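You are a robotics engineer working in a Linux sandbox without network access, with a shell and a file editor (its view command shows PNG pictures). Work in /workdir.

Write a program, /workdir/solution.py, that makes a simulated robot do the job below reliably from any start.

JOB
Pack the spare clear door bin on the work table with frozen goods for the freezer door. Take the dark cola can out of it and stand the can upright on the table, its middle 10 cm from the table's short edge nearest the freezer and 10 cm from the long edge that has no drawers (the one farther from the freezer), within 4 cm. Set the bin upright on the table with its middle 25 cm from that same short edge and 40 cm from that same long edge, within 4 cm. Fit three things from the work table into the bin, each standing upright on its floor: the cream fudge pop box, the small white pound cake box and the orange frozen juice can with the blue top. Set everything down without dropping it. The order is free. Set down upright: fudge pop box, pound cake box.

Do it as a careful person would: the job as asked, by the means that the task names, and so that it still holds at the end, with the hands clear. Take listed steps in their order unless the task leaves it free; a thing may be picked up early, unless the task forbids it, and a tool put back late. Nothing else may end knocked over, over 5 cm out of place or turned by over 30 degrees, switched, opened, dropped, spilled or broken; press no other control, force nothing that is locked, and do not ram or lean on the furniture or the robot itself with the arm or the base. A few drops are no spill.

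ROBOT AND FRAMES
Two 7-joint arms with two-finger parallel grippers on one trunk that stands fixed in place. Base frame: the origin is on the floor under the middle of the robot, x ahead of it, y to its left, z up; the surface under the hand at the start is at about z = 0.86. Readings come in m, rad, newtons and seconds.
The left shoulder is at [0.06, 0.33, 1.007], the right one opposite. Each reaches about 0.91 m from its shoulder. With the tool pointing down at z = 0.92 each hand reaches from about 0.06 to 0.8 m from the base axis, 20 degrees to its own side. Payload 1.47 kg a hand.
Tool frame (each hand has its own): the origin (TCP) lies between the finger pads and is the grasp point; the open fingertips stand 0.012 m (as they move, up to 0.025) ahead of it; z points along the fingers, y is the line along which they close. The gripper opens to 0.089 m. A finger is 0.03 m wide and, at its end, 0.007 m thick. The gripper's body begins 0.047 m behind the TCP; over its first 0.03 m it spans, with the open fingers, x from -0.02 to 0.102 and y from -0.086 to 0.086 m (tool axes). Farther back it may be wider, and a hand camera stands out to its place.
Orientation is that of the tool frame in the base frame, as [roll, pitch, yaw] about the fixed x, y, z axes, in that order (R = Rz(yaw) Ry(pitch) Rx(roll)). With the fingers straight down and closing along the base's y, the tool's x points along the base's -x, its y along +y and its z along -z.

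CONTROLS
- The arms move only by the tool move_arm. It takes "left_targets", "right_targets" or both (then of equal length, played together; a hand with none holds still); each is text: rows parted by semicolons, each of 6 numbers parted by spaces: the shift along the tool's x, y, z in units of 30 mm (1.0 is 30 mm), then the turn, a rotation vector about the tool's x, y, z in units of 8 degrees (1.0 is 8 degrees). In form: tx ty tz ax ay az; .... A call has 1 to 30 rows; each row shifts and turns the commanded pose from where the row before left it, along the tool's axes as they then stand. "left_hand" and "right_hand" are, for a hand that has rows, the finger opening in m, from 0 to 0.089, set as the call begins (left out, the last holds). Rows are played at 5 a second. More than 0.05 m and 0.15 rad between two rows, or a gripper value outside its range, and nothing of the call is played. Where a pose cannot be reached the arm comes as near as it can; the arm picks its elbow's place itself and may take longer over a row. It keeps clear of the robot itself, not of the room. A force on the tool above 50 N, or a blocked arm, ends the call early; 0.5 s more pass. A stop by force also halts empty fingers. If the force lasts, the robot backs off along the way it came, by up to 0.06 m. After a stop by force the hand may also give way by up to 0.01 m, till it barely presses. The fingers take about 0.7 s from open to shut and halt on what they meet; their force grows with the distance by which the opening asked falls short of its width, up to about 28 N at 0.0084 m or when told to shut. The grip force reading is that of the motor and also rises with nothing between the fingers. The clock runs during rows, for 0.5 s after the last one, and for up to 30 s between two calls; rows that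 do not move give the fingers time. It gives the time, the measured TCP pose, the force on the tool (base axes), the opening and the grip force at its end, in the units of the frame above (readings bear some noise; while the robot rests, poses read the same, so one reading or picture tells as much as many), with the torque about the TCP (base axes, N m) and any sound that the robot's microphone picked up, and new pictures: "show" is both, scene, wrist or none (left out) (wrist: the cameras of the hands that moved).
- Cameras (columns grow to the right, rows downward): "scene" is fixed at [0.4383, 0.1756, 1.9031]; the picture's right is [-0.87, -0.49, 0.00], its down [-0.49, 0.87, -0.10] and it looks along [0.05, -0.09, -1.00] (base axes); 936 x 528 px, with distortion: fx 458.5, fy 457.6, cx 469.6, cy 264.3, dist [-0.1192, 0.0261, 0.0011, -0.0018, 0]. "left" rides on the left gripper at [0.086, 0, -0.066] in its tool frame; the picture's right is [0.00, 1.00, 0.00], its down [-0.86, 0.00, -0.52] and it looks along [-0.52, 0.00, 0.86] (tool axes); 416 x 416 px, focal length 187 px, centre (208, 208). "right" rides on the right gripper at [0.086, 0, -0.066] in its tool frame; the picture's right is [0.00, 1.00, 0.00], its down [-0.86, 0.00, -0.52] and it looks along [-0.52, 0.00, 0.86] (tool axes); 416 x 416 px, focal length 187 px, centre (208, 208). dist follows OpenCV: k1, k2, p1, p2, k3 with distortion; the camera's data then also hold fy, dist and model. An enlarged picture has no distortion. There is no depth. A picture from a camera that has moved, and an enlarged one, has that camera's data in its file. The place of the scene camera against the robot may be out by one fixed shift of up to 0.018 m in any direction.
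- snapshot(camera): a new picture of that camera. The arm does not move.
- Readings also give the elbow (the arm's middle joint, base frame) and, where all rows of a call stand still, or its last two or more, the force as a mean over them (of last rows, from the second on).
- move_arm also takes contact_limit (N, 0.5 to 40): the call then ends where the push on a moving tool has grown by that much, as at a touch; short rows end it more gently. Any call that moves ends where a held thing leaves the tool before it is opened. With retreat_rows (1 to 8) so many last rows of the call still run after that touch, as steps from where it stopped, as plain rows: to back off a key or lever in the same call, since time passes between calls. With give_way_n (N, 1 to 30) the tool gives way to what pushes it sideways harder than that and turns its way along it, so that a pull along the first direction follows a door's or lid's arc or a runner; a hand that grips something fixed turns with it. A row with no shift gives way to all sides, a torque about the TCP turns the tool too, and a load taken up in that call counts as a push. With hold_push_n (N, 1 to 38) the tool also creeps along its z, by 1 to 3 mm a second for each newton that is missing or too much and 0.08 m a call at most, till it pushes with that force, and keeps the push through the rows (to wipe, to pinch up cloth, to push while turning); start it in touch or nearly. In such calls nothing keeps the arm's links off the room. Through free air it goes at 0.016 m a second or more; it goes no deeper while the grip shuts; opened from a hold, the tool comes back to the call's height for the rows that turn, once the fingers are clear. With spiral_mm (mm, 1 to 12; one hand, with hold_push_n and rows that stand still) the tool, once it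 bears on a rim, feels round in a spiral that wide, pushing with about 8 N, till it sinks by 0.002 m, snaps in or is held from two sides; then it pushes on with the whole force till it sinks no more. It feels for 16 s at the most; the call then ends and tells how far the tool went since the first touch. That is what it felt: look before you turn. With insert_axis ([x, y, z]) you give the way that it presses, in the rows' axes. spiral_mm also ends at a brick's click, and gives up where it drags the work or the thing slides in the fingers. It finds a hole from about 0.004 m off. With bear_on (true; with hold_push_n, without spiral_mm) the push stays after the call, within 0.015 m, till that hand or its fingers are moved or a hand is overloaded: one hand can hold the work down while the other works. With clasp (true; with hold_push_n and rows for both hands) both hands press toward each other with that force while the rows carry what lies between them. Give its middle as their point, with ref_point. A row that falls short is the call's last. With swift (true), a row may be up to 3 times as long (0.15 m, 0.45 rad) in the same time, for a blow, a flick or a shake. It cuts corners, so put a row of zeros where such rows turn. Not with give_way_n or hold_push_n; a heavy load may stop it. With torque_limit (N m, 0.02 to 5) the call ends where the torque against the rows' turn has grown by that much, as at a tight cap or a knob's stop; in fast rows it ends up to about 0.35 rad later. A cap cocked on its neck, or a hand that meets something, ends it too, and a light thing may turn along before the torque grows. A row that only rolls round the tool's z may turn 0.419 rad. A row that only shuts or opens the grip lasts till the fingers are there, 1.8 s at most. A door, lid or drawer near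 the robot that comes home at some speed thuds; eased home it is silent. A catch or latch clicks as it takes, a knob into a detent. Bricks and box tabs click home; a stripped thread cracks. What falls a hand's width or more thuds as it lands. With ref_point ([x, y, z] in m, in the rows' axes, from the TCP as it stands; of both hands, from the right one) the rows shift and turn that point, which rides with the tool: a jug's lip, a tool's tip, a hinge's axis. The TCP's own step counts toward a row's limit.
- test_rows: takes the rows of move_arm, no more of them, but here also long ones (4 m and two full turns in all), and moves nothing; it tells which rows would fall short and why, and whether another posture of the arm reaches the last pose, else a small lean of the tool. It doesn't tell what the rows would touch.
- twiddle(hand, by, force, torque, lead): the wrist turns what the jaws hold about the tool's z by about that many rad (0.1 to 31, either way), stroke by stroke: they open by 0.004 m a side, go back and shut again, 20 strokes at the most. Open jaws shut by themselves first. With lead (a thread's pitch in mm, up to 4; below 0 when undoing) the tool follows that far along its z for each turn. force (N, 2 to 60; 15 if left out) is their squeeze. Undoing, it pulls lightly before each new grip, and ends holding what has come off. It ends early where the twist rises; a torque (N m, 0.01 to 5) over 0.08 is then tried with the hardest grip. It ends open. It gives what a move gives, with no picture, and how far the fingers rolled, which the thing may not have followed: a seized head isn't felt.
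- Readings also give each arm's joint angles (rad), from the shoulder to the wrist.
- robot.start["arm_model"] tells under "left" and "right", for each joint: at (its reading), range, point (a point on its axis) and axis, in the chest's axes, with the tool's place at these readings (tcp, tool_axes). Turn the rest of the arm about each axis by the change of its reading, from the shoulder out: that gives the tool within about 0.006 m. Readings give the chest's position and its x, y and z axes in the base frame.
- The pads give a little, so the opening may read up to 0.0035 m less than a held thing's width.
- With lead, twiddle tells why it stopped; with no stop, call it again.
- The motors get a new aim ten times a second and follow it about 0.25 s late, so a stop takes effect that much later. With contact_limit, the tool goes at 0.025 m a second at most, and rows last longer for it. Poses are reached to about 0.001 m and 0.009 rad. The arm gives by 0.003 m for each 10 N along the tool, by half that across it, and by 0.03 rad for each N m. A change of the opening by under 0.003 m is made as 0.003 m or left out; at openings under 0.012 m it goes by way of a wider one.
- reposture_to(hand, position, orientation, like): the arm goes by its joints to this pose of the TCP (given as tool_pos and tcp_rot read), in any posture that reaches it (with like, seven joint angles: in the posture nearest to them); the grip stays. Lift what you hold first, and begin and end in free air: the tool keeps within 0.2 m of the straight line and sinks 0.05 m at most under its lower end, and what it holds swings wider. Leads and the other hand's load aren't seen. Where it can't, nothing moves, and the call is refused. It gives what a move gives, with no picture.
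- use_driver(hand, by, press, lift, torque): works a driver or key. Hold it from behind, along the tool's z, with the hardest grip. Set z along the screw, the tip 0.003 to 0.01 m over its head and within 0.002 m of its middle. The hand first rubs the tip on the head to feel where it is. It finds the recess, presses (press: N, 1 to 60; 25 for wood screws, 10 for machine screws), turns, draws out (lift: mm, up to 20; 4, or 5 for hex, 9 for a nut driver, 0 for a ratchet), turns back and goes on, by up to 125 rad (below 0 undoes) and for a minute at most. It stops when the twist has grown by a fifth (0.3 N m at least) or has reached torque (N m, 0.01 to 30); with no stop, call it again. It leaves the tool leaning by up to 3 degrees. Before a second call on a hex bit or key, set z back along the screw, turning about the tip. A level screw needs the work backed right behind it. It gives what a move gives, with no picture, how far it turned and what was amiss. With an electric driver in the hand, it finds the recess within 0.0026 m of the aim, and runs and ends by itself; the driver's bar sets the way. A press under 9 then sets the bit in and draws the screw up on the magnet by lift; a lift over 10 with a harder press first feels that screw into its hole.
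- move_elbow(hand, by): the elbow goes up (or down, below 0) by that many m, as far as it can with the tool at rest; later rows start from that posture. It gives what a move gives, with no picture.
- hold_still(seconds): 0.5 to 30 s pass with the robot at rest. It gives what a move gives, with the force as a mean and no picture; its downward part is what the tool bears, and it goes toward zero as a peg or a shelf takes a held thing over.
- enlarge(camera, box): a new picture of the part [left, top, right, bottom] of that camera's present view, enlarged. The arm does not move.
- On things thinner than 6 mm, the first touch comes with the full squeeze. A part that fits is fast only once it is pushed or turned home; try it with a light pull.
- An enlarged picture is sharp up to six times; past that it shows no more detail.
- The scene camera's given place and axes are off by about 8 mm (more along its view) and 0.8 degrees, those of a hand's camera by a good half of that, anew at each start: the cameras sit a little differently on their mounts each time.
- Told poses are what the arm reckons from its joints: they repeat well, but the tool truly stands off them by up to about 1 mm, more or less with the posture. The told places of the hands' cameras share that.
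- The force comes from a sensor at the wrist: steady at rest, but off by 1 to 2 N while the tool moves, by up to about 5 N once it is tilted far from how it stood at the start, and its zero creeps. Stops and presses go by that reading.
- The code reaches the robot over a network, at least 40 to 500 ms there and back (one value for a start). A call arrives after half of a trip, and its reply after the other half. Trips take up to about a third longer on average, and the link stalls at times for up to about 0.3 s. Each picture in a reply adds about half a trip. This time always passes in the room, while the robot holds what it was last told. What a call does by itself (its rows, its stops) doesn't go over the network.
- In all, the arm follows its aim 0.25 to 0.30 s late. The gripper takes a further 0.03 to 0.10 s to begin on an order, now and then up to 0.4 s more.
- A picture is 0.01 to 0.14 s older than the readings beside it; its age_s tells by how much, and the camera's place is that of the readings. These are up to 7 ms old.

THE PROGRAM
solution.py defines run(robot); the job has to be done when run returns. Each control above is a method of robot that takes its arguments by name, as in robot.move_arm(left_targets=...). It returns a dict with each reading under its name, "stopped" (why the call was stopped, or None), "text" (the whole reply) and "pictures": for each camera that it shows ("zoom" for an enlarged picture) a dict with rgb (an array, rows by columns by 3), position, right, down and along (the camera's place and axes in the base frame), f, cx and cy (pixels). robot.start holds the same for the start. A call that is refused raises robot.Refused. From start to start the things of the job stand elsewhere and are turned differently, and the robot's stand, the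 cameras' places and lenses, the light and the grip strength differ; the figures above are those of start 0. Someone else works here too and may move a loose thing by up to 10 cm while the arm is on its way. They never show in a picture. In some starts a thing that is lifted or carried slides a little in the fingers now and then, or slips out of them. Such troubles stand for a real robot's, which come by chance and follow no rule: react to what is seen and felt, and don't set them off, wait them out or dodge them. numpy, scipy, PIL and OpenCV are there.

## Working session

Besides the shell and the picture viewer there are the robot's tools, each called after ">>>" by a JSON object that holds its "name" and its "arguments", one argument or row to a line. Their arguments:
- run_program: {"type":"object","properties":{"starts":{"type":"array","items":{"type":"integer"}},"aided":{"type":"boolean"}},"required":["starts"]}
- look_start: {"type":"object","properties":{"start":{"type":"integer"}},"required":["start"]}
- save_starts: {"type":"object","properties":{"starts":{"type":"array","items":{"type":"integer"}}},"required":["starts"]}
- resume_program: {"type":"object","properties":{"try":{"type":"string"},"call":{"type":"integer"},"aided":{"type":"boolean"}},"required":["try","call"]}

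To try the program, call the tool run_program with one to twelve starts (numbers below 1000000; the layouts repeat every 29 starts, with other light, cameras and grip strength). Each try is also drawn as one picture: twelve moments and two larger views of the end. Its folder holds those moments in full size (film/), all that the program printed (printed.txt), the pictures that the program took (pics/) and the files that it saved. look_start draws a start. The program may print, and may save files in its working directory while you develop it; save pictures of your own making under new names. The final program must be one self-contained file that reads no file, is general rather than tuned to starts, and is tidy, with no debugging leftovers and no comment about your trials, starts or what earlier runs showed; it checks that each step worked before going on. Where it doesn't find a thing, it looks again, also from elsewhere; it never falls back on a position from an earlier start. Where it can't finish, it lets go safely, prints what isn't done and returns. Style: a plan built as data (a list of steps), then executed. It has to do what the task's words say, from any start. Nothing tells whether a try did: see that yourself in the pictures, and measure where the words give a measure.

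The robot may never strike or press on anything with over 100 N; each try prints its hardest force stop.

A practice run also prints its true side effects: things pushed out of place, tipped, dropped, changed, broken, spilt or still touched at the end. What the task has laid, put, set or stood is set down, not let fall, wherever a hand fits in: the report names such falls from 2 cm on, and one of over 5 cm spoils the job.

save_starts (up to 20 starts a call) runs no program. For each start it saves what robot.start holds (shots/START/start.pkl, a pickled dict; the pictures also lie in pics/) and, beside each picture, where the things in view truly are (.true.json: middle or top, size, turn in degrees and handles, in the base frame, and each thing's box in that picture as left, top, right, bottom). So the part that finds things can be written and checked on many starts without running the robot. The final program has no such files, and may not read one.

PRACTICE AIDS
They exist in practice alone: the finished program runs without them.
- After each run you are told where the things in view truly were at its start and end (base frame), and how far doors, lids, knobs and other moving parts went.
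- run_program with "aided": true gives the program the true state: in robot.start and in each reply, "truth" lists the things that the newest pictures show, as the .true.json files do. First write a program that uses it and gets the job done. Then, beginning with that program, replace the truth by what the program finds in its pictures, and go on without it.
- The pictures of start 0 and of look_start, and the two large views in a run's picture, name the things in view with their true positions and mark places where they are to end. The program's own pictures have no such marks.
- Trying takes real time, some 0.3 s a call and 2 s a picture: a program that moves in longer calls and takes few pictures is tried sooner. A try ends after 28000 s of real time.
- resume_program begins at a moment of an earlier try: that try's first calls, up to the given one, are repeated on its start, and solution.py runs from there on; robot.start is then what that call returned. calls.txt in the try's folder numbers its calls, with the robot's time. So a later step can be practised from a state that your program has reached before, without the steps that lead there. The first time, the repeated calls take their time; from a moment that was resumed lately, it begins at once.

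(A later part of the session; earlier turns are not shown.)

>>> {"name": "run_program", "arguments": {
  "starts": [234,235,237,238,239,240,241,242,243,244,245,468],
  "aided": false
}}

```text
start 234: the program ran to its end; ended at 278 s after 175 calls; force stops 0; side effects: none; picture: runs/079_start234/film.png
truly, at the start (base frame, m): drink can middle [0.61, 0.058, 0.921], turned 90.0 degrees; door bin middle [0.612, 0.058, 0.908], turned 90.0 degrees; fudge pop box middle [0.497, -0.274, 0.922], turned 1.0 degrees; spare door bin top [0.61, 0.058, 0.863], turned 90.0 degrees; pound cake box middle [0.746, 0.222, 0.922], turned 73.0 degrees; frozen juice can middle [0.41, 0.462, 0.915], turned 88.0 degrees
truly, at the end (base frame, m): drink can middle [0.351, -0.197, 0.917], turned 90.0 degrees; work table top [0.95, 0.1, 0.86], turned 90.0 degrees; door bin middle [0.504, 0.101, 0.908], turned 91.0 degrees; fudge pop box middle [0.529, 0.108, 0.926], turned 91.0 degrees; pound cake box middle [0.468, 0.049, 0.926], turned 91.0 degrees; frozen juice can middle [0.47, 0.159, 0.919], turned 88.0 degrees
truly, parts that move: cloth drawer slides from 0 (shut) to 360 (open) mm: -0 at the start, -0 to -0 on the way, -0 at the end

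start 235: the program ran to its end; ended at 309 s after 181 calls; force stops 0; side effects: none; picture: runs/079_start235/film.png
truly, at the start (base frame, m): drink can middle [0.593, 0.1, 0.921], turned 90.0 degrees; work table top [0.9, 0.1, 0.86], turned 90.0 degrees; door bin middle [0.595, 0.1, 0.908], turned 90.0 degrees; fudge pop box middle [0.511, -0.127, 0.922], turned 180.0 degrees; spare door bin top [0.593, 0.1, 0.863], turned 90.0 degrees; pound cake box middle [0.518, 0.467, 0.922], turned -83.0 degrees; frozen juice can middle [0.458, 0.343, 0.915], turned -171.0 degrees
truly, at the end (base frame, m): drink can middle [0.298, -0.198, 0.917], turned 89.0 degrees; work table top [0.9, 0.1, 0.86], turned 90.0 degrees; door bin middle [0.452, 0.1, 0.908], turned 90.0 degrees; fudge pop box middle [0.48, 0.107, 0.926], turned -90.0 degrees; spare door bin top [0.449, 0.1, 0.863], turned 90.0 degrees; pound cake box middle [0.416, 0.045, 0.926], turned -89.0 degrees; frozen juice can middle [0.417, 0.158, 0.919], turned -171.0 degrees
truly, parts that move: cloth drawer slides from 0 (shut) to 360 (open) mm: -0 at the start, -0 to -0 on the way, -0 at the end

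start 237: the program ran to its end; ended at 334 s after 209 calls; force stops 0; side effects: none; picture: runs/079_start237/film.png
truly, at the start (base frame, m): drink can middle [0.649, 0.15, 0.921], turned 90.0 degrees; work table top [0.95, 0.15, 0.86], turned 90.0 degrees; door bin middle [0.651, 0.15, 0.908], turned 90.0 degrees; fudge pop box middle [0.618, -0.142, 0.922], turned 138.0 degrees; spare door bin top [0.649, 0.15, 0.863], turned 90.0 degrees; pound cake box middle [0.866, 0.454, 0.922], turned 51.0 degrees; frozen juice can middle [0.716, 0.436, 0.915], turned -97.0 degrees
truly, at the end (base frame, m): drink can middle [0.353, -0.15, 0.917], turned 91.0 degrees; work table top [0.95, 0.15, 0.86], turned 90.0 degrees; door bin middle [0.499, 0.148, 0.908], turned 91.0 degrees; fudge pop box middle [0.528, 0.159, 0.926], turned 92.0 degrees; spare door bin top [0.496, 0.148, 0.863], turned 91.0 degrees; pound cake box middle [0.463, 0.094, 0.926], turned 91.0 degrees; frozen juice can middle [0.463, 0.205, 0.919], turned -97.0 degrees
truly, parts that move: cloth drawer slides from 0 (shut) to 360 (open) mm: -0 at the start, -0 to -0 on the way, -0 at the end

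start 238: the program ran to its end; ended at 389 s after 240 calls; force stops 0; side effects: none; picture: runs/079_start238/film.png
truly, at the start (base frame, m): drink can middle [0.56, 0.033, 0.921], turned 90.0 degrees; work table top [0.9, 0.1, 0.86], turned 90.0 degrees; door bin middle [0.562, 0.033, 0.908], turned 90.0 degrees; fudge pop box middle [0.53, -0.241, 0.922], turned -10.0 degrees; spare door bin top [0.56, 0.033, 0.863], turned 90.0 degrees; pound cake box middle [0.684, 0.34, 0.922], turned 19.0 degrees; frozen juice can middle [0.627, 0.296, 0.891], turned -164.0 degrees
truly, at the end (base frame, m): drink can middle [0.302, -0.198, 0.917], turned 90.0 degrees; work table top [0.9, 0.1, 0.86], turned 90.0 degrees; door bin middle [0.448, 0.104, 0.908], turned 91.0 degrees; fudge pop box middle [0.475, 0.114, 0.926], turned 90.0 degrees; spare door bin top [0.446, 0.104, 0.863], turned 91.0 degrees; pound cake box middle [0.413, 0.049, 0.926], turned 90.0 degrees; frozen juice can middle [0.414, 0.162, 0.919], turned 122.0 degrees
truly, parts that move: cloth drawer slides from 0 (shut) to 360 (open) mm: -0 at the start, -0 to -0 on the way, -0 at the end

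start 239: the program ran to its end; ended at 338 s after 175 calls; force stops 0; side effects: none; picture: runs/079_start239/film.png
truly, at the start (base frame, m): drink can middle [0.56, 0.13, 0.921], turned 90.0 degrees; work table top [0.9, 0.1, 0.86], turned 90.0 degrees; door bin middle [0.562, 0.13, 0.908], turned 90.0 degrees; fudge pop box middle [0.55, -0.19, 0.922], turned -114.0 degrees; spare door bin top [0.56, 0.13, 0.863], turned 90.0 degrees; pound cake box middle [0.67, 0.435, 0.922], turned 150.0 degrees; frozen juice can middle [0.432, 0.348, 0.915], turned -3.0 degrees
truly, at the end (base frame, m): drink can middle [0.303, -0.198, 0.917], turned 90.0 degrees; work table top [0.9, 0.1, 0.86], turned 90.0 degrees; door bin middle [0.453, 0.104, 0.908], turned 91.0 degrees; fudge pop box middle [0.478, 0.108, 0.926], turned -89.0 degrees; spare door bin top [0.45, 0.104, 0.863], turned 91.0 degrees; pound cake box middle [0.418, 0.048, 0.926], turned 90.0 degrees; frozen juice can middle [0.418, 0.159, 0.919], turned -2.0 degrees
truly, parts that move: cloth drawer slides from 0 (shut) to 360 (open) mm: -0 at the start, -0 to -0 on the way, -0 at the end

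start 240: the program ran to its end; ended at 248 s after 80 calls; force stops 0; side effects: none; picture: runs/079_start240/film.png
truly, at the start (base frame, m): drink can middle [0.675, 0.1, 0.921], turned 90.0 degrees; work table top [0.95, 0.1, 0.86], turned 90.0 degrees; door bin middle [0.678, 0.1, 0.908], turned 90.0 degrees; fudge pop box middle [0.546, -0.145, 0.922], turned -31.0 degrees; pound cake box middle [0.895, 0.453, 0.922], turned 104.0 degrees; frozen juice can middle [0.343, 0.267, 0.915], turned -76.0 degrees; chicken bite box middle [0.955, -0.19, 0.995], turned 176.0 degrees
truly, at the end (base frame, m): drink can middle [0.675, 0.1, 0.921], turned 90.0 degrees; work table top [0.95, 0.1, 0.86], turned 90.0 degrees; door bin middle [0.678, 0.1, 0.908], turned 90.0 degrees; fudge pop box middle [0.546, -0.145, 0.922], turned -31.0 degrees; spare door bin top [0.675, 0.1, 0.863], turned 90.0 degrees; pound cake box middle [0.895, 0.453, 0.922], turned 104.0 degrees; frozen juice can middle [0.343, 0.267, 0.915], turned -76.0 degrees; lid middle [0.97, -0.04, 1.07], turned 90.0 degrees; ice cube tray middle [0.97, 0.12, 0.876], turned 180.0 degrees; water bottle middle [0.97, -0.04, 0.966], turned 90.0 degrees; chicken bite box middle [0.955, -0.19, 0.995], turned 176.0 degrees
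truly, parts that move: cloth drawer slides from 0 (shut) to 360 (open) mm: -0 at the start, -0 to -0 on the way, -0 at the end
Setback: no way was found to move the cola can
Setback: no way was found to move the cola can
Setback: left arm: no clear way
Setback: left arm: no clear way
Setback: left arm: no clear way
Not done: stand the cola can at its place on the table
Not done: stand the door bin at its place on the table
Not done: stand the frozen juice can in the bin
Not done: stand the pound cake box in the bin
Not done: stand the fudge pop box in the bin

start 241: the program ran to its end; ended at 278 s after 175 calls; force stops 0; side effects: none; picture: runs/079_start241/film.png
truly, at the start (base frame, m): drink can middle [0.61, 0.053, 0.921], turned 90.0 degrees; work table top [0.95, 0.1, 0.86], turned 90.0 degrees; door bin middle [0.612, 0.053, 0.908], turned 90.0 degrees; fudge pop box middle [0.564, -0.224, 0.922], turned 151.0 degrees; pound cake box middle [0.818, 0.422, 0.922], turned 65.0 degrees; frozen juice can middle [0.549, 0.462, 0.915], turned 177.0 degrees
truly, at the end (base frame, m): drink can middle [0.35, -0.199, 0.917], turned 90.0 degrees; work table top [0.95, 0.1, 0.86], turned 90.0 degrees; door bin middle [0.498, 0.099, 0.908], turned 90.0 degrees; fudge pop box middle [0.526, 0.107, 0.926], turned -89.0 degrees; spare door bin top [0.496, 0.099, 0.863], turned 90.0 degrees; pound cake box middle [0.464, 0.045, 0.926], turned 90.0 degrees; frozen juice can middle [0.465, 0.157, 0.919], turned 176.0 degrees
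truly, parts that move: cloth drawer slides from 0 (shut) to 360 (open) mm: -0 at the start, -0 to -0 on the way, -0 at the end

start 242: the program ran to its end; ended at 315 s after 176 calls; force stops 0; side effects: none; picture: runs/079_start242/film.png
truly, at the start (base frame, m): drink can middle [0.56, 0.135, 0.921], turned 90.0 degrees; work table top [0.9, 0.1, 0.86], turned 90.0 degrees; door bin middle [0.562, 0.135, 0.908], turned 90.0 degrees; fudge pop box middle [0.283, -0.054, 0.922], turned -89.0 degrees; spare door bin top [0.56, 0.135, 0.863], turned 90.0 degrees; pound cake box middle [0.643, 0.464, 0.922], turned 41.0 degrees; frozen juice can middle [0.452, 0.352, 0.915], turned 2.0 degrees
truly, at the end (base frame, m): drink can middle [0.299, -0.2, 0.917], turned 157.0 degrees; work table top [0.9, 0.1, 0.86], turned 90.0 degrees; door bin middle [0.448, 0.1, 0.908], turned 90.0 degrees; fudge pop box middle [0.475, 0.107, 0.926], turned -89.0 degrees; spare door bin top [0.446, 0.1, 0.863], turned 90.0 degrees; pound cake box middle [0.412, 0.045, 0.926], turned 90.0 degrees; frozen juice can middle [0.414, 0.157, 0.919], turned 2.0 degrees
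truly, parts that move: cloth drawer slides from 0 (shut) to 360 (open) mm: -0 at the start, -0 to -0 on the way, -0 at the end

start 243: the program ran to its end; ended at 295 s after 189 calls; force stops 0; side effects: none; picture: runs/079_start243/film.png
truly, at the start (base frame, m): drink can middle [0.607, 0.15, 0.921], turned 90.0 degrees; work table top [0.9, 0.15, 0.86], turned 90.0 degrees; door bin middle [0.609, 0.15, 0.908], turned 90.0 degrees; fudge pop box middle [0.526, -0.06, 0.922], turned 178.0 degrees; spare door bin top [0.607, 0.15, 0.863], turned 90.0 degrees; pound cake box middle [0.656, 0.417, 0.922], turned -21.0 degrees; frozen juice can middle [0.453, 0.494, 0.915], turned -89.0 degrees
truly, at the end (base frame, m): drink can middle [0.302, -0.151, 0.917], turned 91.0 degrees; work table top [0.9, 0.15, 0.86], turned 90.0 degrees; door bin middle [0.452, 0.149, 0.908], turned 90.0 degrees; fudge pop box middle [0.479, 0.156, 0.926], turned 91.0 degrees; spare door bin top [0.449, 0.149, 0.863], turned 90.0 degrees; pound cake box middle [0.416, 0.094, 0.926], turned -90.0 degrees; frozen juice can middle [0.417, 0.206, 0.919], turned -89.0 degrees
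truly, parts that move: cloth drawer slides from 0 (shut) to 360 (open) mm: -0 at the start, -0 to -0 on the way, -0 at the end

start 244: the program ran to its end; ended at 286 s after 175 calls; force stops 0; side effects: none; picture: runs/079_start244/film.png
truly, at the start (base frame, m): drink can middle [0.56, 0.08, 0.921], turned 90.0 degrees; work table top [0.9, 0.15, 0.86], turned 90.0 degrees; door bin middle [0.562, 0.08, 0.908], turned 90.0 degrees; fudge pop box middle [0.544, -0.141, 0.922], turned -3.0 degrees; pound cake box middle [0.682, 0.43, 0.922], turned 160.0 degrees; frozen juice can middle [0.309, 0.189, 0.915], turned -8.0 degrees
truly, at the end (base frame, m): drink can middle [0.302, -0.15, 0.917], turned 89.0 degrees; work table top [0.9, 0.15, 0.86], turned 90.0 degrees; door bin middle [0.453, 0.151, 0.908], turned 91.0 degrees; fudge pop box middle [0.479, 0.162, 0.926], turned 91.0 degrees; spare door bin top [0.451, 0.151, 0.863], turned 91.0 degrees; pound cake box middle [0.418, 0.097, 0.926], turned 91.0 degrees; frozen juice can middle [0.419, 0.209, 0.919], turned -8.0 degrees
truly, parts that move: cloth drawer slides from 0 (shut) to 360 (open) mm: -0 at the start, -0 to -0 on the way, -0 at the end

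start 245: the program ran to its end; ended at 380 s after 191 calls; force stops 0; side effects: none; picture: runs/079_start245/film.png
truly, at the start (base frame, m): drink can middle [0.56, 0.047, 0.921], turned 90.0 degrees; work table top [0.9, 0.1, 0.86], turned 90.0 degrees; door bin middle [0.562, 0.047, 0.908], turned 90.0 degrees; fudge pop box middle [0.462, -0.177, 0.922], turned 172.0 degrees; spare door bin top [0.56, 0.047, 0.863], turned 90.0 degrees; pound cake box middle [0.407, 0.447, 0.922], turned -159.0 degrees; frozen juice can middle [0.544, 0.388, 0.915], turned -94.0 degrees
truly, at the end (base frame, m): drink can middle [0.302, -0.202, 0.917], turned 90.0 degrees; work table top [0.9, 0.1, 0.86], turned 90.0 degrees; door bin middle [0.452, 0.101, 0.908], turned 91.0 degrees; fudge pop box middle [0.48, 0.108, 0.926], turned -89.0 degrees; spare door bin top [0.45, 0.101, 0.863], turned 91.0 degrees; pound cake box middle [0.415, 0.046, 0.926], turned 91.0 degrees; frozen juice can middle [0.418, 0.159, 0.919], turned -95.0 degrees
truly, parts that move: cloth drawer slides from 0 (shut) to 360 (open) mm: -0 at the start, -0 to -0 on the way, -0 at the end

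start 468: the program ran to its end; ended at 396 s after 267 calls; force stops 0; side effects: none; picture: runs/079_start468/film.png
truly, at the start (base frame, m): drink can middle [0.56, 0.034, 0.921], turned 90.0 degrees; work table top [0.9, 0.1, 0.86], turned 90.0 degrees; door bin middle [0.563, 0.034, 0.908], turned 90.0 degrees; fudge pop box middle [0.609, -0.192, 0.922], turned 27.0 degrees; spare door bin top [0.56, 0.034, 0.863], turned 90.0 degrees; pound cake box middle [0.697, 0.38, 0.897], turned 50.0 degrees; frozen juice can middle [0.547, 0.431, 0.915], turned 98.0 degrees
truly, at the end (base frame, m): drink can middle [0.302, -0.195, 0.917], turned 91.0 degrees; work table top [0.9, 0.1, 0.86], turned 90.0 degrees; door bin middle [0.45, 0.103, 0.908], turned 90.0 degrees; fudge pop box middle [0.478, 0.107, 0.926], turned 90.0 degrees; spare door bin top [0.448, 0.103, 0.863], turned 90.0 degrees; pound cake box middle [0.417, 0.049, 0.926], turned 91.0 degrees; frozen juice can middle [0.416, 0.16, 0.919], turned 98.0 degrees
truly, parts that move: cloth drawer slides from 0 (shut) to 360 (open) mm: -0 at the start, -0 to -0 on the way, -0 at the end
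```

```bash
cd /workdir && ls && wc -l src/* && cmp solution.py dev/solution_079.py && ls runs | tail -20
```

```text
build.sh
dev
pics
runs
shots
solution.py
src
start0
truth.py
  125 src/10_head.py
  213 src/20_arm.py
  353 src/30_shapes.py
  304 src/40_vision.py
   22 src/45_eye.py
  201 src/50_bench.py
  186 src/60_plan.py
  281 src/70_work.py
  142 src/80_job.py
 1827 total
076_start62
077_start149
078_start149
078_start236
078_start33
078_start410
078_start439
078_start62
079_start234
079_start235
079_start237
079_start238
079_start239
079_start240
079_start241
079_start242
079_start243
079_start244
079_start245
079_start468
```

```bash
cd /workdir && cat src/50_bench* src/60_plan*
```

```text
# --------------------------------------------------------------------- bench

FREEZER_HEIGHT = 2.0
NEARBY = 0.18


class Relief:
    """A height map of the table and what stands on it, to tell how much room a move leaves."""
    PITCH = 0.002
    MARGINS = (0.002, 0.004, 0.008, 0.014, 0.022)
    CORNER = np.array(SEARCH_AREA)[:, 0]

    def __init__(self, ground, solids):
        heights = np.zeros_like(ground)
        for solid in sorted(solids, key=lambda points: points[:, 2].max()):
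            cells = ((solid[:, :2] - self.CORNER) / self.PITCH)[:, ::-1]
            cv2.fillConvexPoly(heights, cv2.convexHull(cells.round().astype(np.int32)), solid[:, 2].max())
        heights, self.grown = np.maximum(heights, ground), []
        for margin in self.MARGINS:
            disc = cv2.getStructuringElement(cv2.MORPH_ELLIPSE, (2 * round(margin / self.PITCH) + 1,) * 2)
            self.grown.append(cv2.dilate(heights, disc) + margin)

    def room(self, points):
        """The widest of the margins that all points keep."""
        points = points.reshape(-1, 3)
        cells = ((points[:, :2] - self.CORNER) / self.PITCH).round().astype(int)
        cells = np.ravel_multi_index(cells.T, self.grown[0].shape, mode='clip')
        for margin, heights in zip(self.MARGINS[::-1], self.grown[::-1]):
            close = points[:, 2] <= heights.take(cells)
            if not close.any():
                return margin
            points, cells = points[close], cells[close]
        return 0.0

    def room_along(self, waypoints, points):
        """The room left by points that ride with the tool."""
        poses = trace(waypoints, 0.015, 0.1)
        return self.room(points @ tool_axes(poses).transpose(0, 2, 1) + poses[:, None, :3])


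class Bench:
    """What is known of the table and the things on it."""

    def __init__(self):
        self.things = make_things()
        self.bin = self.things['bin']
        self.corner = self.width = self.ground = None

    @property
    def charted(self):
        return self.ground is not None

    def others(self, thing):
        return [other for other in self.things.values() if other is not thing and other.place is not None]

    def opaque(self, but=None):
        return [other for other in self.others(but) if other is not self.bin]

    def find_table(self, views, pitch=0.003):
        """Find the near corner on the side away from the freezer, and the table's width."""
        best = 0
        for yaw in np.linspace(-0.12, 0.12, 17):
            axes = turn(yaw * UP)
            grid = level_grid(SEARCH_AREA, TABLE_Z, pitch)
            wood = level_map(views, 'bare', grid @ axes.T)
            onward, leftward = (ndimage.gaussian_filter1d(wood.mean(axis), 1.5, order=1) for axis in (1, 0))
            sharpness = onward.max() + leftward.max() - leftward.min()
            if sharpness > best:
                best, self.corner = sharpness, frame(axes @ grid[onward.argmax(), leftward.argmax()], axes)
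                self.width = (leftward.argmin() - leftward.argmax()) * pitch

    def inland(self, points):
        """How far points lie inside the table's edges."""
        x, y, _ = np.moveaxis(inward(self.corner, points), -1, 0)
        return np.minimum(x, np.minimum(y, self.width - y))

    def from_freezer(self, points):
        """How far points are from the freezer, which stands behind the table's other near corner."""
        if self.corner is None:
            return np.full(points.shape[:-1], np.inf)
        x, y, _ = np.moveaxis(inward(self.corner, points), -1, 0)
        return np.hypot(np.maximum(x + 0.07, 0), np.maximum(self.width + 0.05 - y, 0))

    def in_bin(self, position):
        return self.bin.place is not None and self.bin.offset(*inward(self.bin.place, position)[:2]) < 0

    def settled(self, thing, place):
        """A place, brought to rest on the table or on the bin's floor."""
        level = TABLE_Z + Bin.FLOOR * (thing is not self.bin and self.in_bin(place[:3, 3]))
        return frame([*place[:2, 3], level + thing.rest_height(place[2, :3])], place[:3, :3])

    def riders(self, thing):
        """The things that stand in a thing, and so move with it."""
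        return [other for other in self.others(thing) if thing is self.bin and self.in_bin(other.place[:3, 3])]

    def put(self, thing, place):
        """Note a thing's new place; if it has clearly moved, its riders have gone along."""
        for rider in self.riders(thing):
            if np.linalg.norm((place - thing.place)[:3, 3]) > 0.015:
                rider.place = place @ np.linalg.inv(thing.place) @ rider.place
        thing.move_to(place)

    def match(self, thing, views, start):
        """How well a thing's model fits the views, at rest near a given place, and where it fits best."""
        fits = [fit(thing, views, self.settled(thing, start @ frame([0, shift, 0])), blockers=self.opaque(thing))
                for shift in thing.near_misses]
        place, support, count = max(fits, key=lambda one: (one[1] - 0.2) * one[2])
        return support * count / (count + 8), place

    def locate(self, thing, views, within=None):
        """Look for a thing, within a distance of its last place or anywhere; tell whether it was found."""
        def vacant(points):
            free = self.inland(points) > 0
            if thing is not self.bin:
                for other in self.opaque(thing):
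                    free &= other.distance(inward(other.place, points + 0.03 * UP)) > 0.015
            return free

        area = SEARCH_AREA if within is None else thing.place[:2, 3:] + [-within, within]
        best, found = 0, None
        for start in chain([] if thing.place is None else [thing.place], guesses(thing, views, area, vacant)):
            merit, place = self.match(thing, views, start)
            unmoved = thing.place is not None and np.linalg.norm((place - thing.place)[:3, 3]) < 0.005
            if merit > max(best, thing.least_support * (0.7 if unmoved else 1)):
                best, found = merit + 0.02, place
        if found is not None:
            self.put(thing, found)
            self.tell_top(thing, views)
        return found is not None

    def refit(self, thing, views):
        """Check that a thing is where it is thought to be, and sharpen its place."""
        merit, place = self.match(thing, views, thing.place)
        if merit > thing.least_support:
            self.put(thing, place)
        return merit > thing.least_support

    def notice_moves(self, views):
        """Look anew for the things that the views show to have left their places."""
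        for thing in self.others(None):
            _, support, count = fit(thing, views, thing.place, blockers=self.opaque(thing))
            if count > 25 and support < 0.7 * thing.least_support:
                self.locate(thing, views, within=NEARBY)

    def locate_held(self, thing, views, tool, opening):
        """See whether a held thing has swung or sunk in the fingers."""
        held, shape, best = np.linalg.inv(tool) @ thing.place, thing.pinched(tool, opening), 0.2
        for swing, sag in product((0, 0.15, -0.15, 0.35, -0.35, 0.6, -0.6), (0, 0.012, 0.024)):
            start = frame(-sag * UP) @ tool @ frame(axes=turn([0, swing, 0])) @ held
            place, support, _ = fit(shape, views, start, IN_FINGERS, tool[:3, :3], self.opaque(thing))
            if support > best + 0.09:
                best, thing.place = support, place
            if best > 1.5 * thing.least_support:
                break

    def tell_top(self, thing, views):
        """Make the frame of a lying carton point to its top, which bears print while its bottom is plain."""
        if isinstance(thing, Carton) and not thing.upright:
            top, bottom = (print_on_end(thing, views, end, self.opaque(thing)) for end in (1, -1))
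            if top < bottom:
                thing.place = turned(thing.place, PI * UP)

    def gaps(self, thing, place):
        """For each other thing, how far it is from this one at a given place."""
        points = outward(place, thing.skin)
        return {other: other.distance(inward(other.place, points)).min() for other in self.others(thing)}

    def relief(self, without, also=()):
        solids = [solid for thing in self.others(None) if thing not in without for solid in thing.solids()]
        return Relief(self.ground, solids + list(also))

    def ballot(self, view):
        """For each pixel, its votes for and against something unknown on its line of sight."""
        unknown, opaque = view.open_view.copy(), view.open_view.copy()
        for thing in self.others(None):
            view.paint(unknown, thing.hull, 0, margin=3)
        for thing in self.opaque():
            view.paint(opaque, thing.hull, 0, margin=3)
        empty = ndimage.grey_opening(ndimage.grey_closing(view.cues['empty'], 3), 13)
        pixels = lattice(*map(np.arange, empty.shape))[..., ::-1]
        on_table = self.inland(view.on_level(pixels, TABLE_Z)) > 0.01
        return np.dstack([unknown * on_table * (1 - view.cues['burnt']) * (1 - empty), opaque * empty])

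    def map_clutter(self, views, pitch=0.008):
        """Chart the heights of everything else, by carving away the space that the views see through."""
        ballots, ground = [self.ballot(view) for view in views], level_grid(SEARCH_AREA, TABLE_Z, pitch)
        heights, solid = np.full(ground.shape[:2], TABLE_Z, np.float32), False
        gaps = 9 * (self.inland(ground) < 0.01)
        for z in np.arange(0.005, 0.3, 0.015):
            votes = sum(view.read(ballot, view.project(ground + z * UP)) for view, ballot in zip(views, ballots))
            ayes, noes = np.moveaxis(votes, -1, 0)
            solid = np.where(ayes + noes > 0.9, ayes > 3 * noes, solid)
            gaps += ~solid
            heights[solid & (gaps < 4)] = TABLE_Z + z + 0.015
        for thing in self.others(None):
            heights[box_distance(inward(thing.place, ground + 0.02 * UP), thing.half) < 0.016] = TABLE_Z
        heights = cv2.morphologyEx(heights, cv2.MORPH_OPEN, np.ones((3, 3)))
        heights[self.from_freezer(ground) < 0.05] = FREEZER_HEIGHT
        self.ground = ndimage.zoom(heights, pitch / Relief.PITCH, order=0)


# ------------------------------------------------------------------ planning

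LEAST_SLACK = 0.03
HEIGHTS = np.array([0.03, 0.06, 0.1, 0.13, 0.16, 0.2, 0.26])
DETOURS = lattice(np.arange(0.3, 0.71, 0.1), np.arange(-0.3, 0.51, 0.16)).reshape(-1, 2)


@dataclass
class Goal:
    """Where a thing is to rest: the point under it, its yaw if that matters, and which way up.

    It comes down off to one side by lead, and moves across at lead_height, so
    that it meets no rim on its way into a tight place.
    """
    foot: np.ndarray
    yaw: float = None
    up: np.ndarray = field(default_factory=UP.copy)
    lead: np.ndarray = field(default_factory=lambda: np.zeros(3))
    lead_height: float = 0.015
    most_tilt: float = 1.1

    def place(self, thing):
        return frame(self.foot + thing.rest_height(UP) * UP, turn((self.yaw or 0) * UP))

    def landings(self, thing, held):
        """The hand poses that put the thing here; held is the thing's frame in the tool's."""
        up = held[:3, :3] @ self.up
        poses = np.array([[0, 0, 0, 0, np.arctan2(-up[0], -up[2])]])
        yaws = ALL_YAWS
        if self.yaw is not None:
            yaws = self.yaw - heading(tool_axes(poses[0]) @ held[:3, 0]) + np.arange(0, 6.28, thing.symmetry)
        poses = poses + np.outer(yaws, [0, 0, 0, 1, 0])
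        poses[:, :3] = self.foot + thing.rest_height(self.up) * UP - tool_axes(poses) @ held[:3, 3]
        return poses

    def descent(self, landing, height):
        """The waypoints from a height down to a little above the landing."""
        aside = landing + np.r_[self.lead, 0, 0]
        return [raised(aside, height), raised(aside, self.lead_height),
                raised(landing, self.lead_height), raised(landing, 0.015)]


@dataclass(eq=False)
class Hold:
    """A way to hold a thing, and what it costs."""
    arm: Arm
    grip: np.ndarray
    hover: np.ndarray
    width: float
    held: np.ndarray
    cost: float = 0.0
    room: float = None
    taken: bool = False
    inertia: float = 0.05  # the cost of each radian by which the hand turns on its way

    @property
    def opening(self):
        return min(self.width + 0.036, OPEN)


@dataclass
class Transfer:
    """A hold, the goal that it serves, the hand's pose there and the waypoints to above that."""
    hold: Hold
    goal: Goal
    landing: np.ndarray
    way: list


def find_route(arm, start, end, points, relief):
    """The shortest waypoints from one hand pose to another that keep points of the tool clear, or None."""
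    def level(pose, z):
        return np.r_[pose[:2], max(z, pose[2]), pose[3:]]

    def length(way):
        return np.linalg.norm(np.diff(way, axis=0)[:, :3] * [1, 1, 1.3], axis=1).sum() + 0.02 * len(way)

    ways = [[start, end]]
    for z in min(start[2], end[2]) + HEIGHTS:
        up, over = level(start, z), level(end, z)
        ways += [[start, up, end], [start, over, end], [start, up, over, end]]
        for place in DETOURS:
            via = np.r_[place, z, (start[3:] + end[3:]) / 2]
            ways += [[start, via, end], [start, up, via, over, end]]
    ways.sort(key=length)
    at_ends = max(0.002, min(relief.room_along([pose], points) for pose in (start, end)))
    for wanted in sorted({at_ends, min(at_ends, 0.008)}, reverse=True):
        for way in ways:
            if all(relief.room_along(way, some) >= wanted for some in (points[::7], points)) and arm.reaches(way):
                return way[1:]
    return None


def clear_above(arm, pose, points, relief):
    """The lowest pose above a given one that has the best room within the arm's reach, and that room."""
    poses = np.array([raised(pose, height) for height in np.arange(0, 0.2, 0.0085)])
    rooms = np.array([relief.room_along([pose], points) for pose in poses])
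    rooms *= np.cumprod(arm.postures(poses)[1] > 0)
    return poses[rooms.argmax()], rooms.max()


def cramp(slack):
    """The cost of a posture with little room."""
    return 0.8 * max(0.3 - slack, 0)


def find_holds(thing, up, arms, riders=()):
    """The holds within reach from which a thing can be put down with a given direction up."""
    grips = list(thing.grips(up))
    if not grips:
        return []
    top, holds = max(one.top for one in (thing, *riders)), []
    for arm in arms:
        poses = arm.unwound(np.array([pose for pose, _, _ in grips]))
        hovers = np.array([backed(pose, 0.06 * abs(pose[4])) for pose in poses])
        hovers[:, 2] = top + 0.05
        slacks = np.minimum(arm.postures(poses)[1], arm.postures(hovers)[1])
        holds += [Hold(arm, pose, hover, width, np.linalg.inv(tool_frame(pose)) @ thing.place,
                       cost + arm.strain(pose) + cramp(slack))
                  for pose, hover, slack, (_, width, cost) in zip(poses, hovers, slacks, grips) if slack > LEAST_SLACK]
    return holds


def within_reach(options, batch=300):
    """Those of the options (cost, hold, goal, landing) that land within reach, each with the arm's room there."""
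    for first in range(0, len(options), batch):
        some = options[first:first + batch]
        landings = np.array([option[3] for option in some])
        slacks = {arm: np.minimum(arm.postures(landings)[1], arm.postures(raised(landings, 0.08))[1])
                  for arm in {option[1].arm for option in some}}
        for k, option in enumerate(some):
            if (slack := slacks[option[1].arm][k]) > LEAST_SLACK:
                yield *option, slack


def find_transfer(thing, holds, goals, reliefs, patience=12):
    """The cheapest way found to bring a thing to one of the goals, or None.

    reliefs tells for each arm what it has to keep clear of, the thing itself left out.
    """
    options = [(hold.cost + hold.arm.strain(landing) + hold.inertia * abs(landing[3] - hold.grip[3]) + 0.02 * rank,
                hold, goal, landing)
               for hold, (rank, goal) in product(holds, enumerate(goals))
               for landing in hold.arm.unwound(goal.landings(thing, hold.held))
               if abs(landing[4]) <= goal.most_tilt + 0.1 * hold.taken]
    best, least = None, np.inf
    for cost, hold, goal, landing, slack in within_reach(sorted(options, key=lambda option: option[0])):
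        arm, relief = hold.arm, reliefs[hold.arm]
        if cost + 0.1 >= least or patience == 0:
            break
        if hold.room is None:
            closing = np.vstack([gripper_points(gap) for gap in np.linspace(hold.width, hold.opening, 3)])
            hold.room = min(relief.room_along([hold.hover, hold.grip], gripper_points(hold.opening)),
                            relief.room_along([hold.grip], closing))
        descent = goal.descent(landing, 0.1) + [landing]
        room = hold.room and relief.room_along(descent, gripper_points(hold.width + RELEASE))
        if not room or (cost := cost + cramp(slack) + 0.0011 / hold.room + 0.0008 / room) >= least:
            continue
        points = np.vstack([gripper_points(hold.width), outward(hold.held, thing.skin)])
        (start, at_start), (end, at_end) = (clear_above(arm, pose, points, relief)
                                            for pose in (hold.grip, goal.descent(landing, 0)[0]))
        headroom = min(at_start, at_end)
        way = headroom >= (0.002 if hold.taken else 0.008) and find_route(arm, start, end, points, relief)
        patience -= 1
        if way and (cost := cost + 30 * (Relief.MARGINS[-1] - headroom)) < least:
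            best, least = Transfer(hold, goal, landing, [start] + way), cost
    return best


def find_pull(thing, holds, goal, reliefs, lane):
    """The best way to pull a thing straight across the table to a goal, or None.

    lane tells what the thing has to keep clear of.
    """
    best, least = None, np.inf
    for hold in holds:
        arm = hold.arm
        landing = arm.unwound(goal.landings(thing, hold.held))[0]
        room = reliefs[arm].room_along([hold.hover, hold.grip], gripper_points(hold.opening))
        if room and (cost := hold.cost + arm.strain(landing) + 0.002 / room) < least:
            points = np.vstack([gripper_points(hold.opening), outward(hold.held, thing.skin + 0.03 * UP)])
            if lane.room_along([hold.grip, landing], points) and arm.reaches([hold.grip, landing]):
                best, least = Transfer(hold, goal, landing, [landing]), cost
    return best
```

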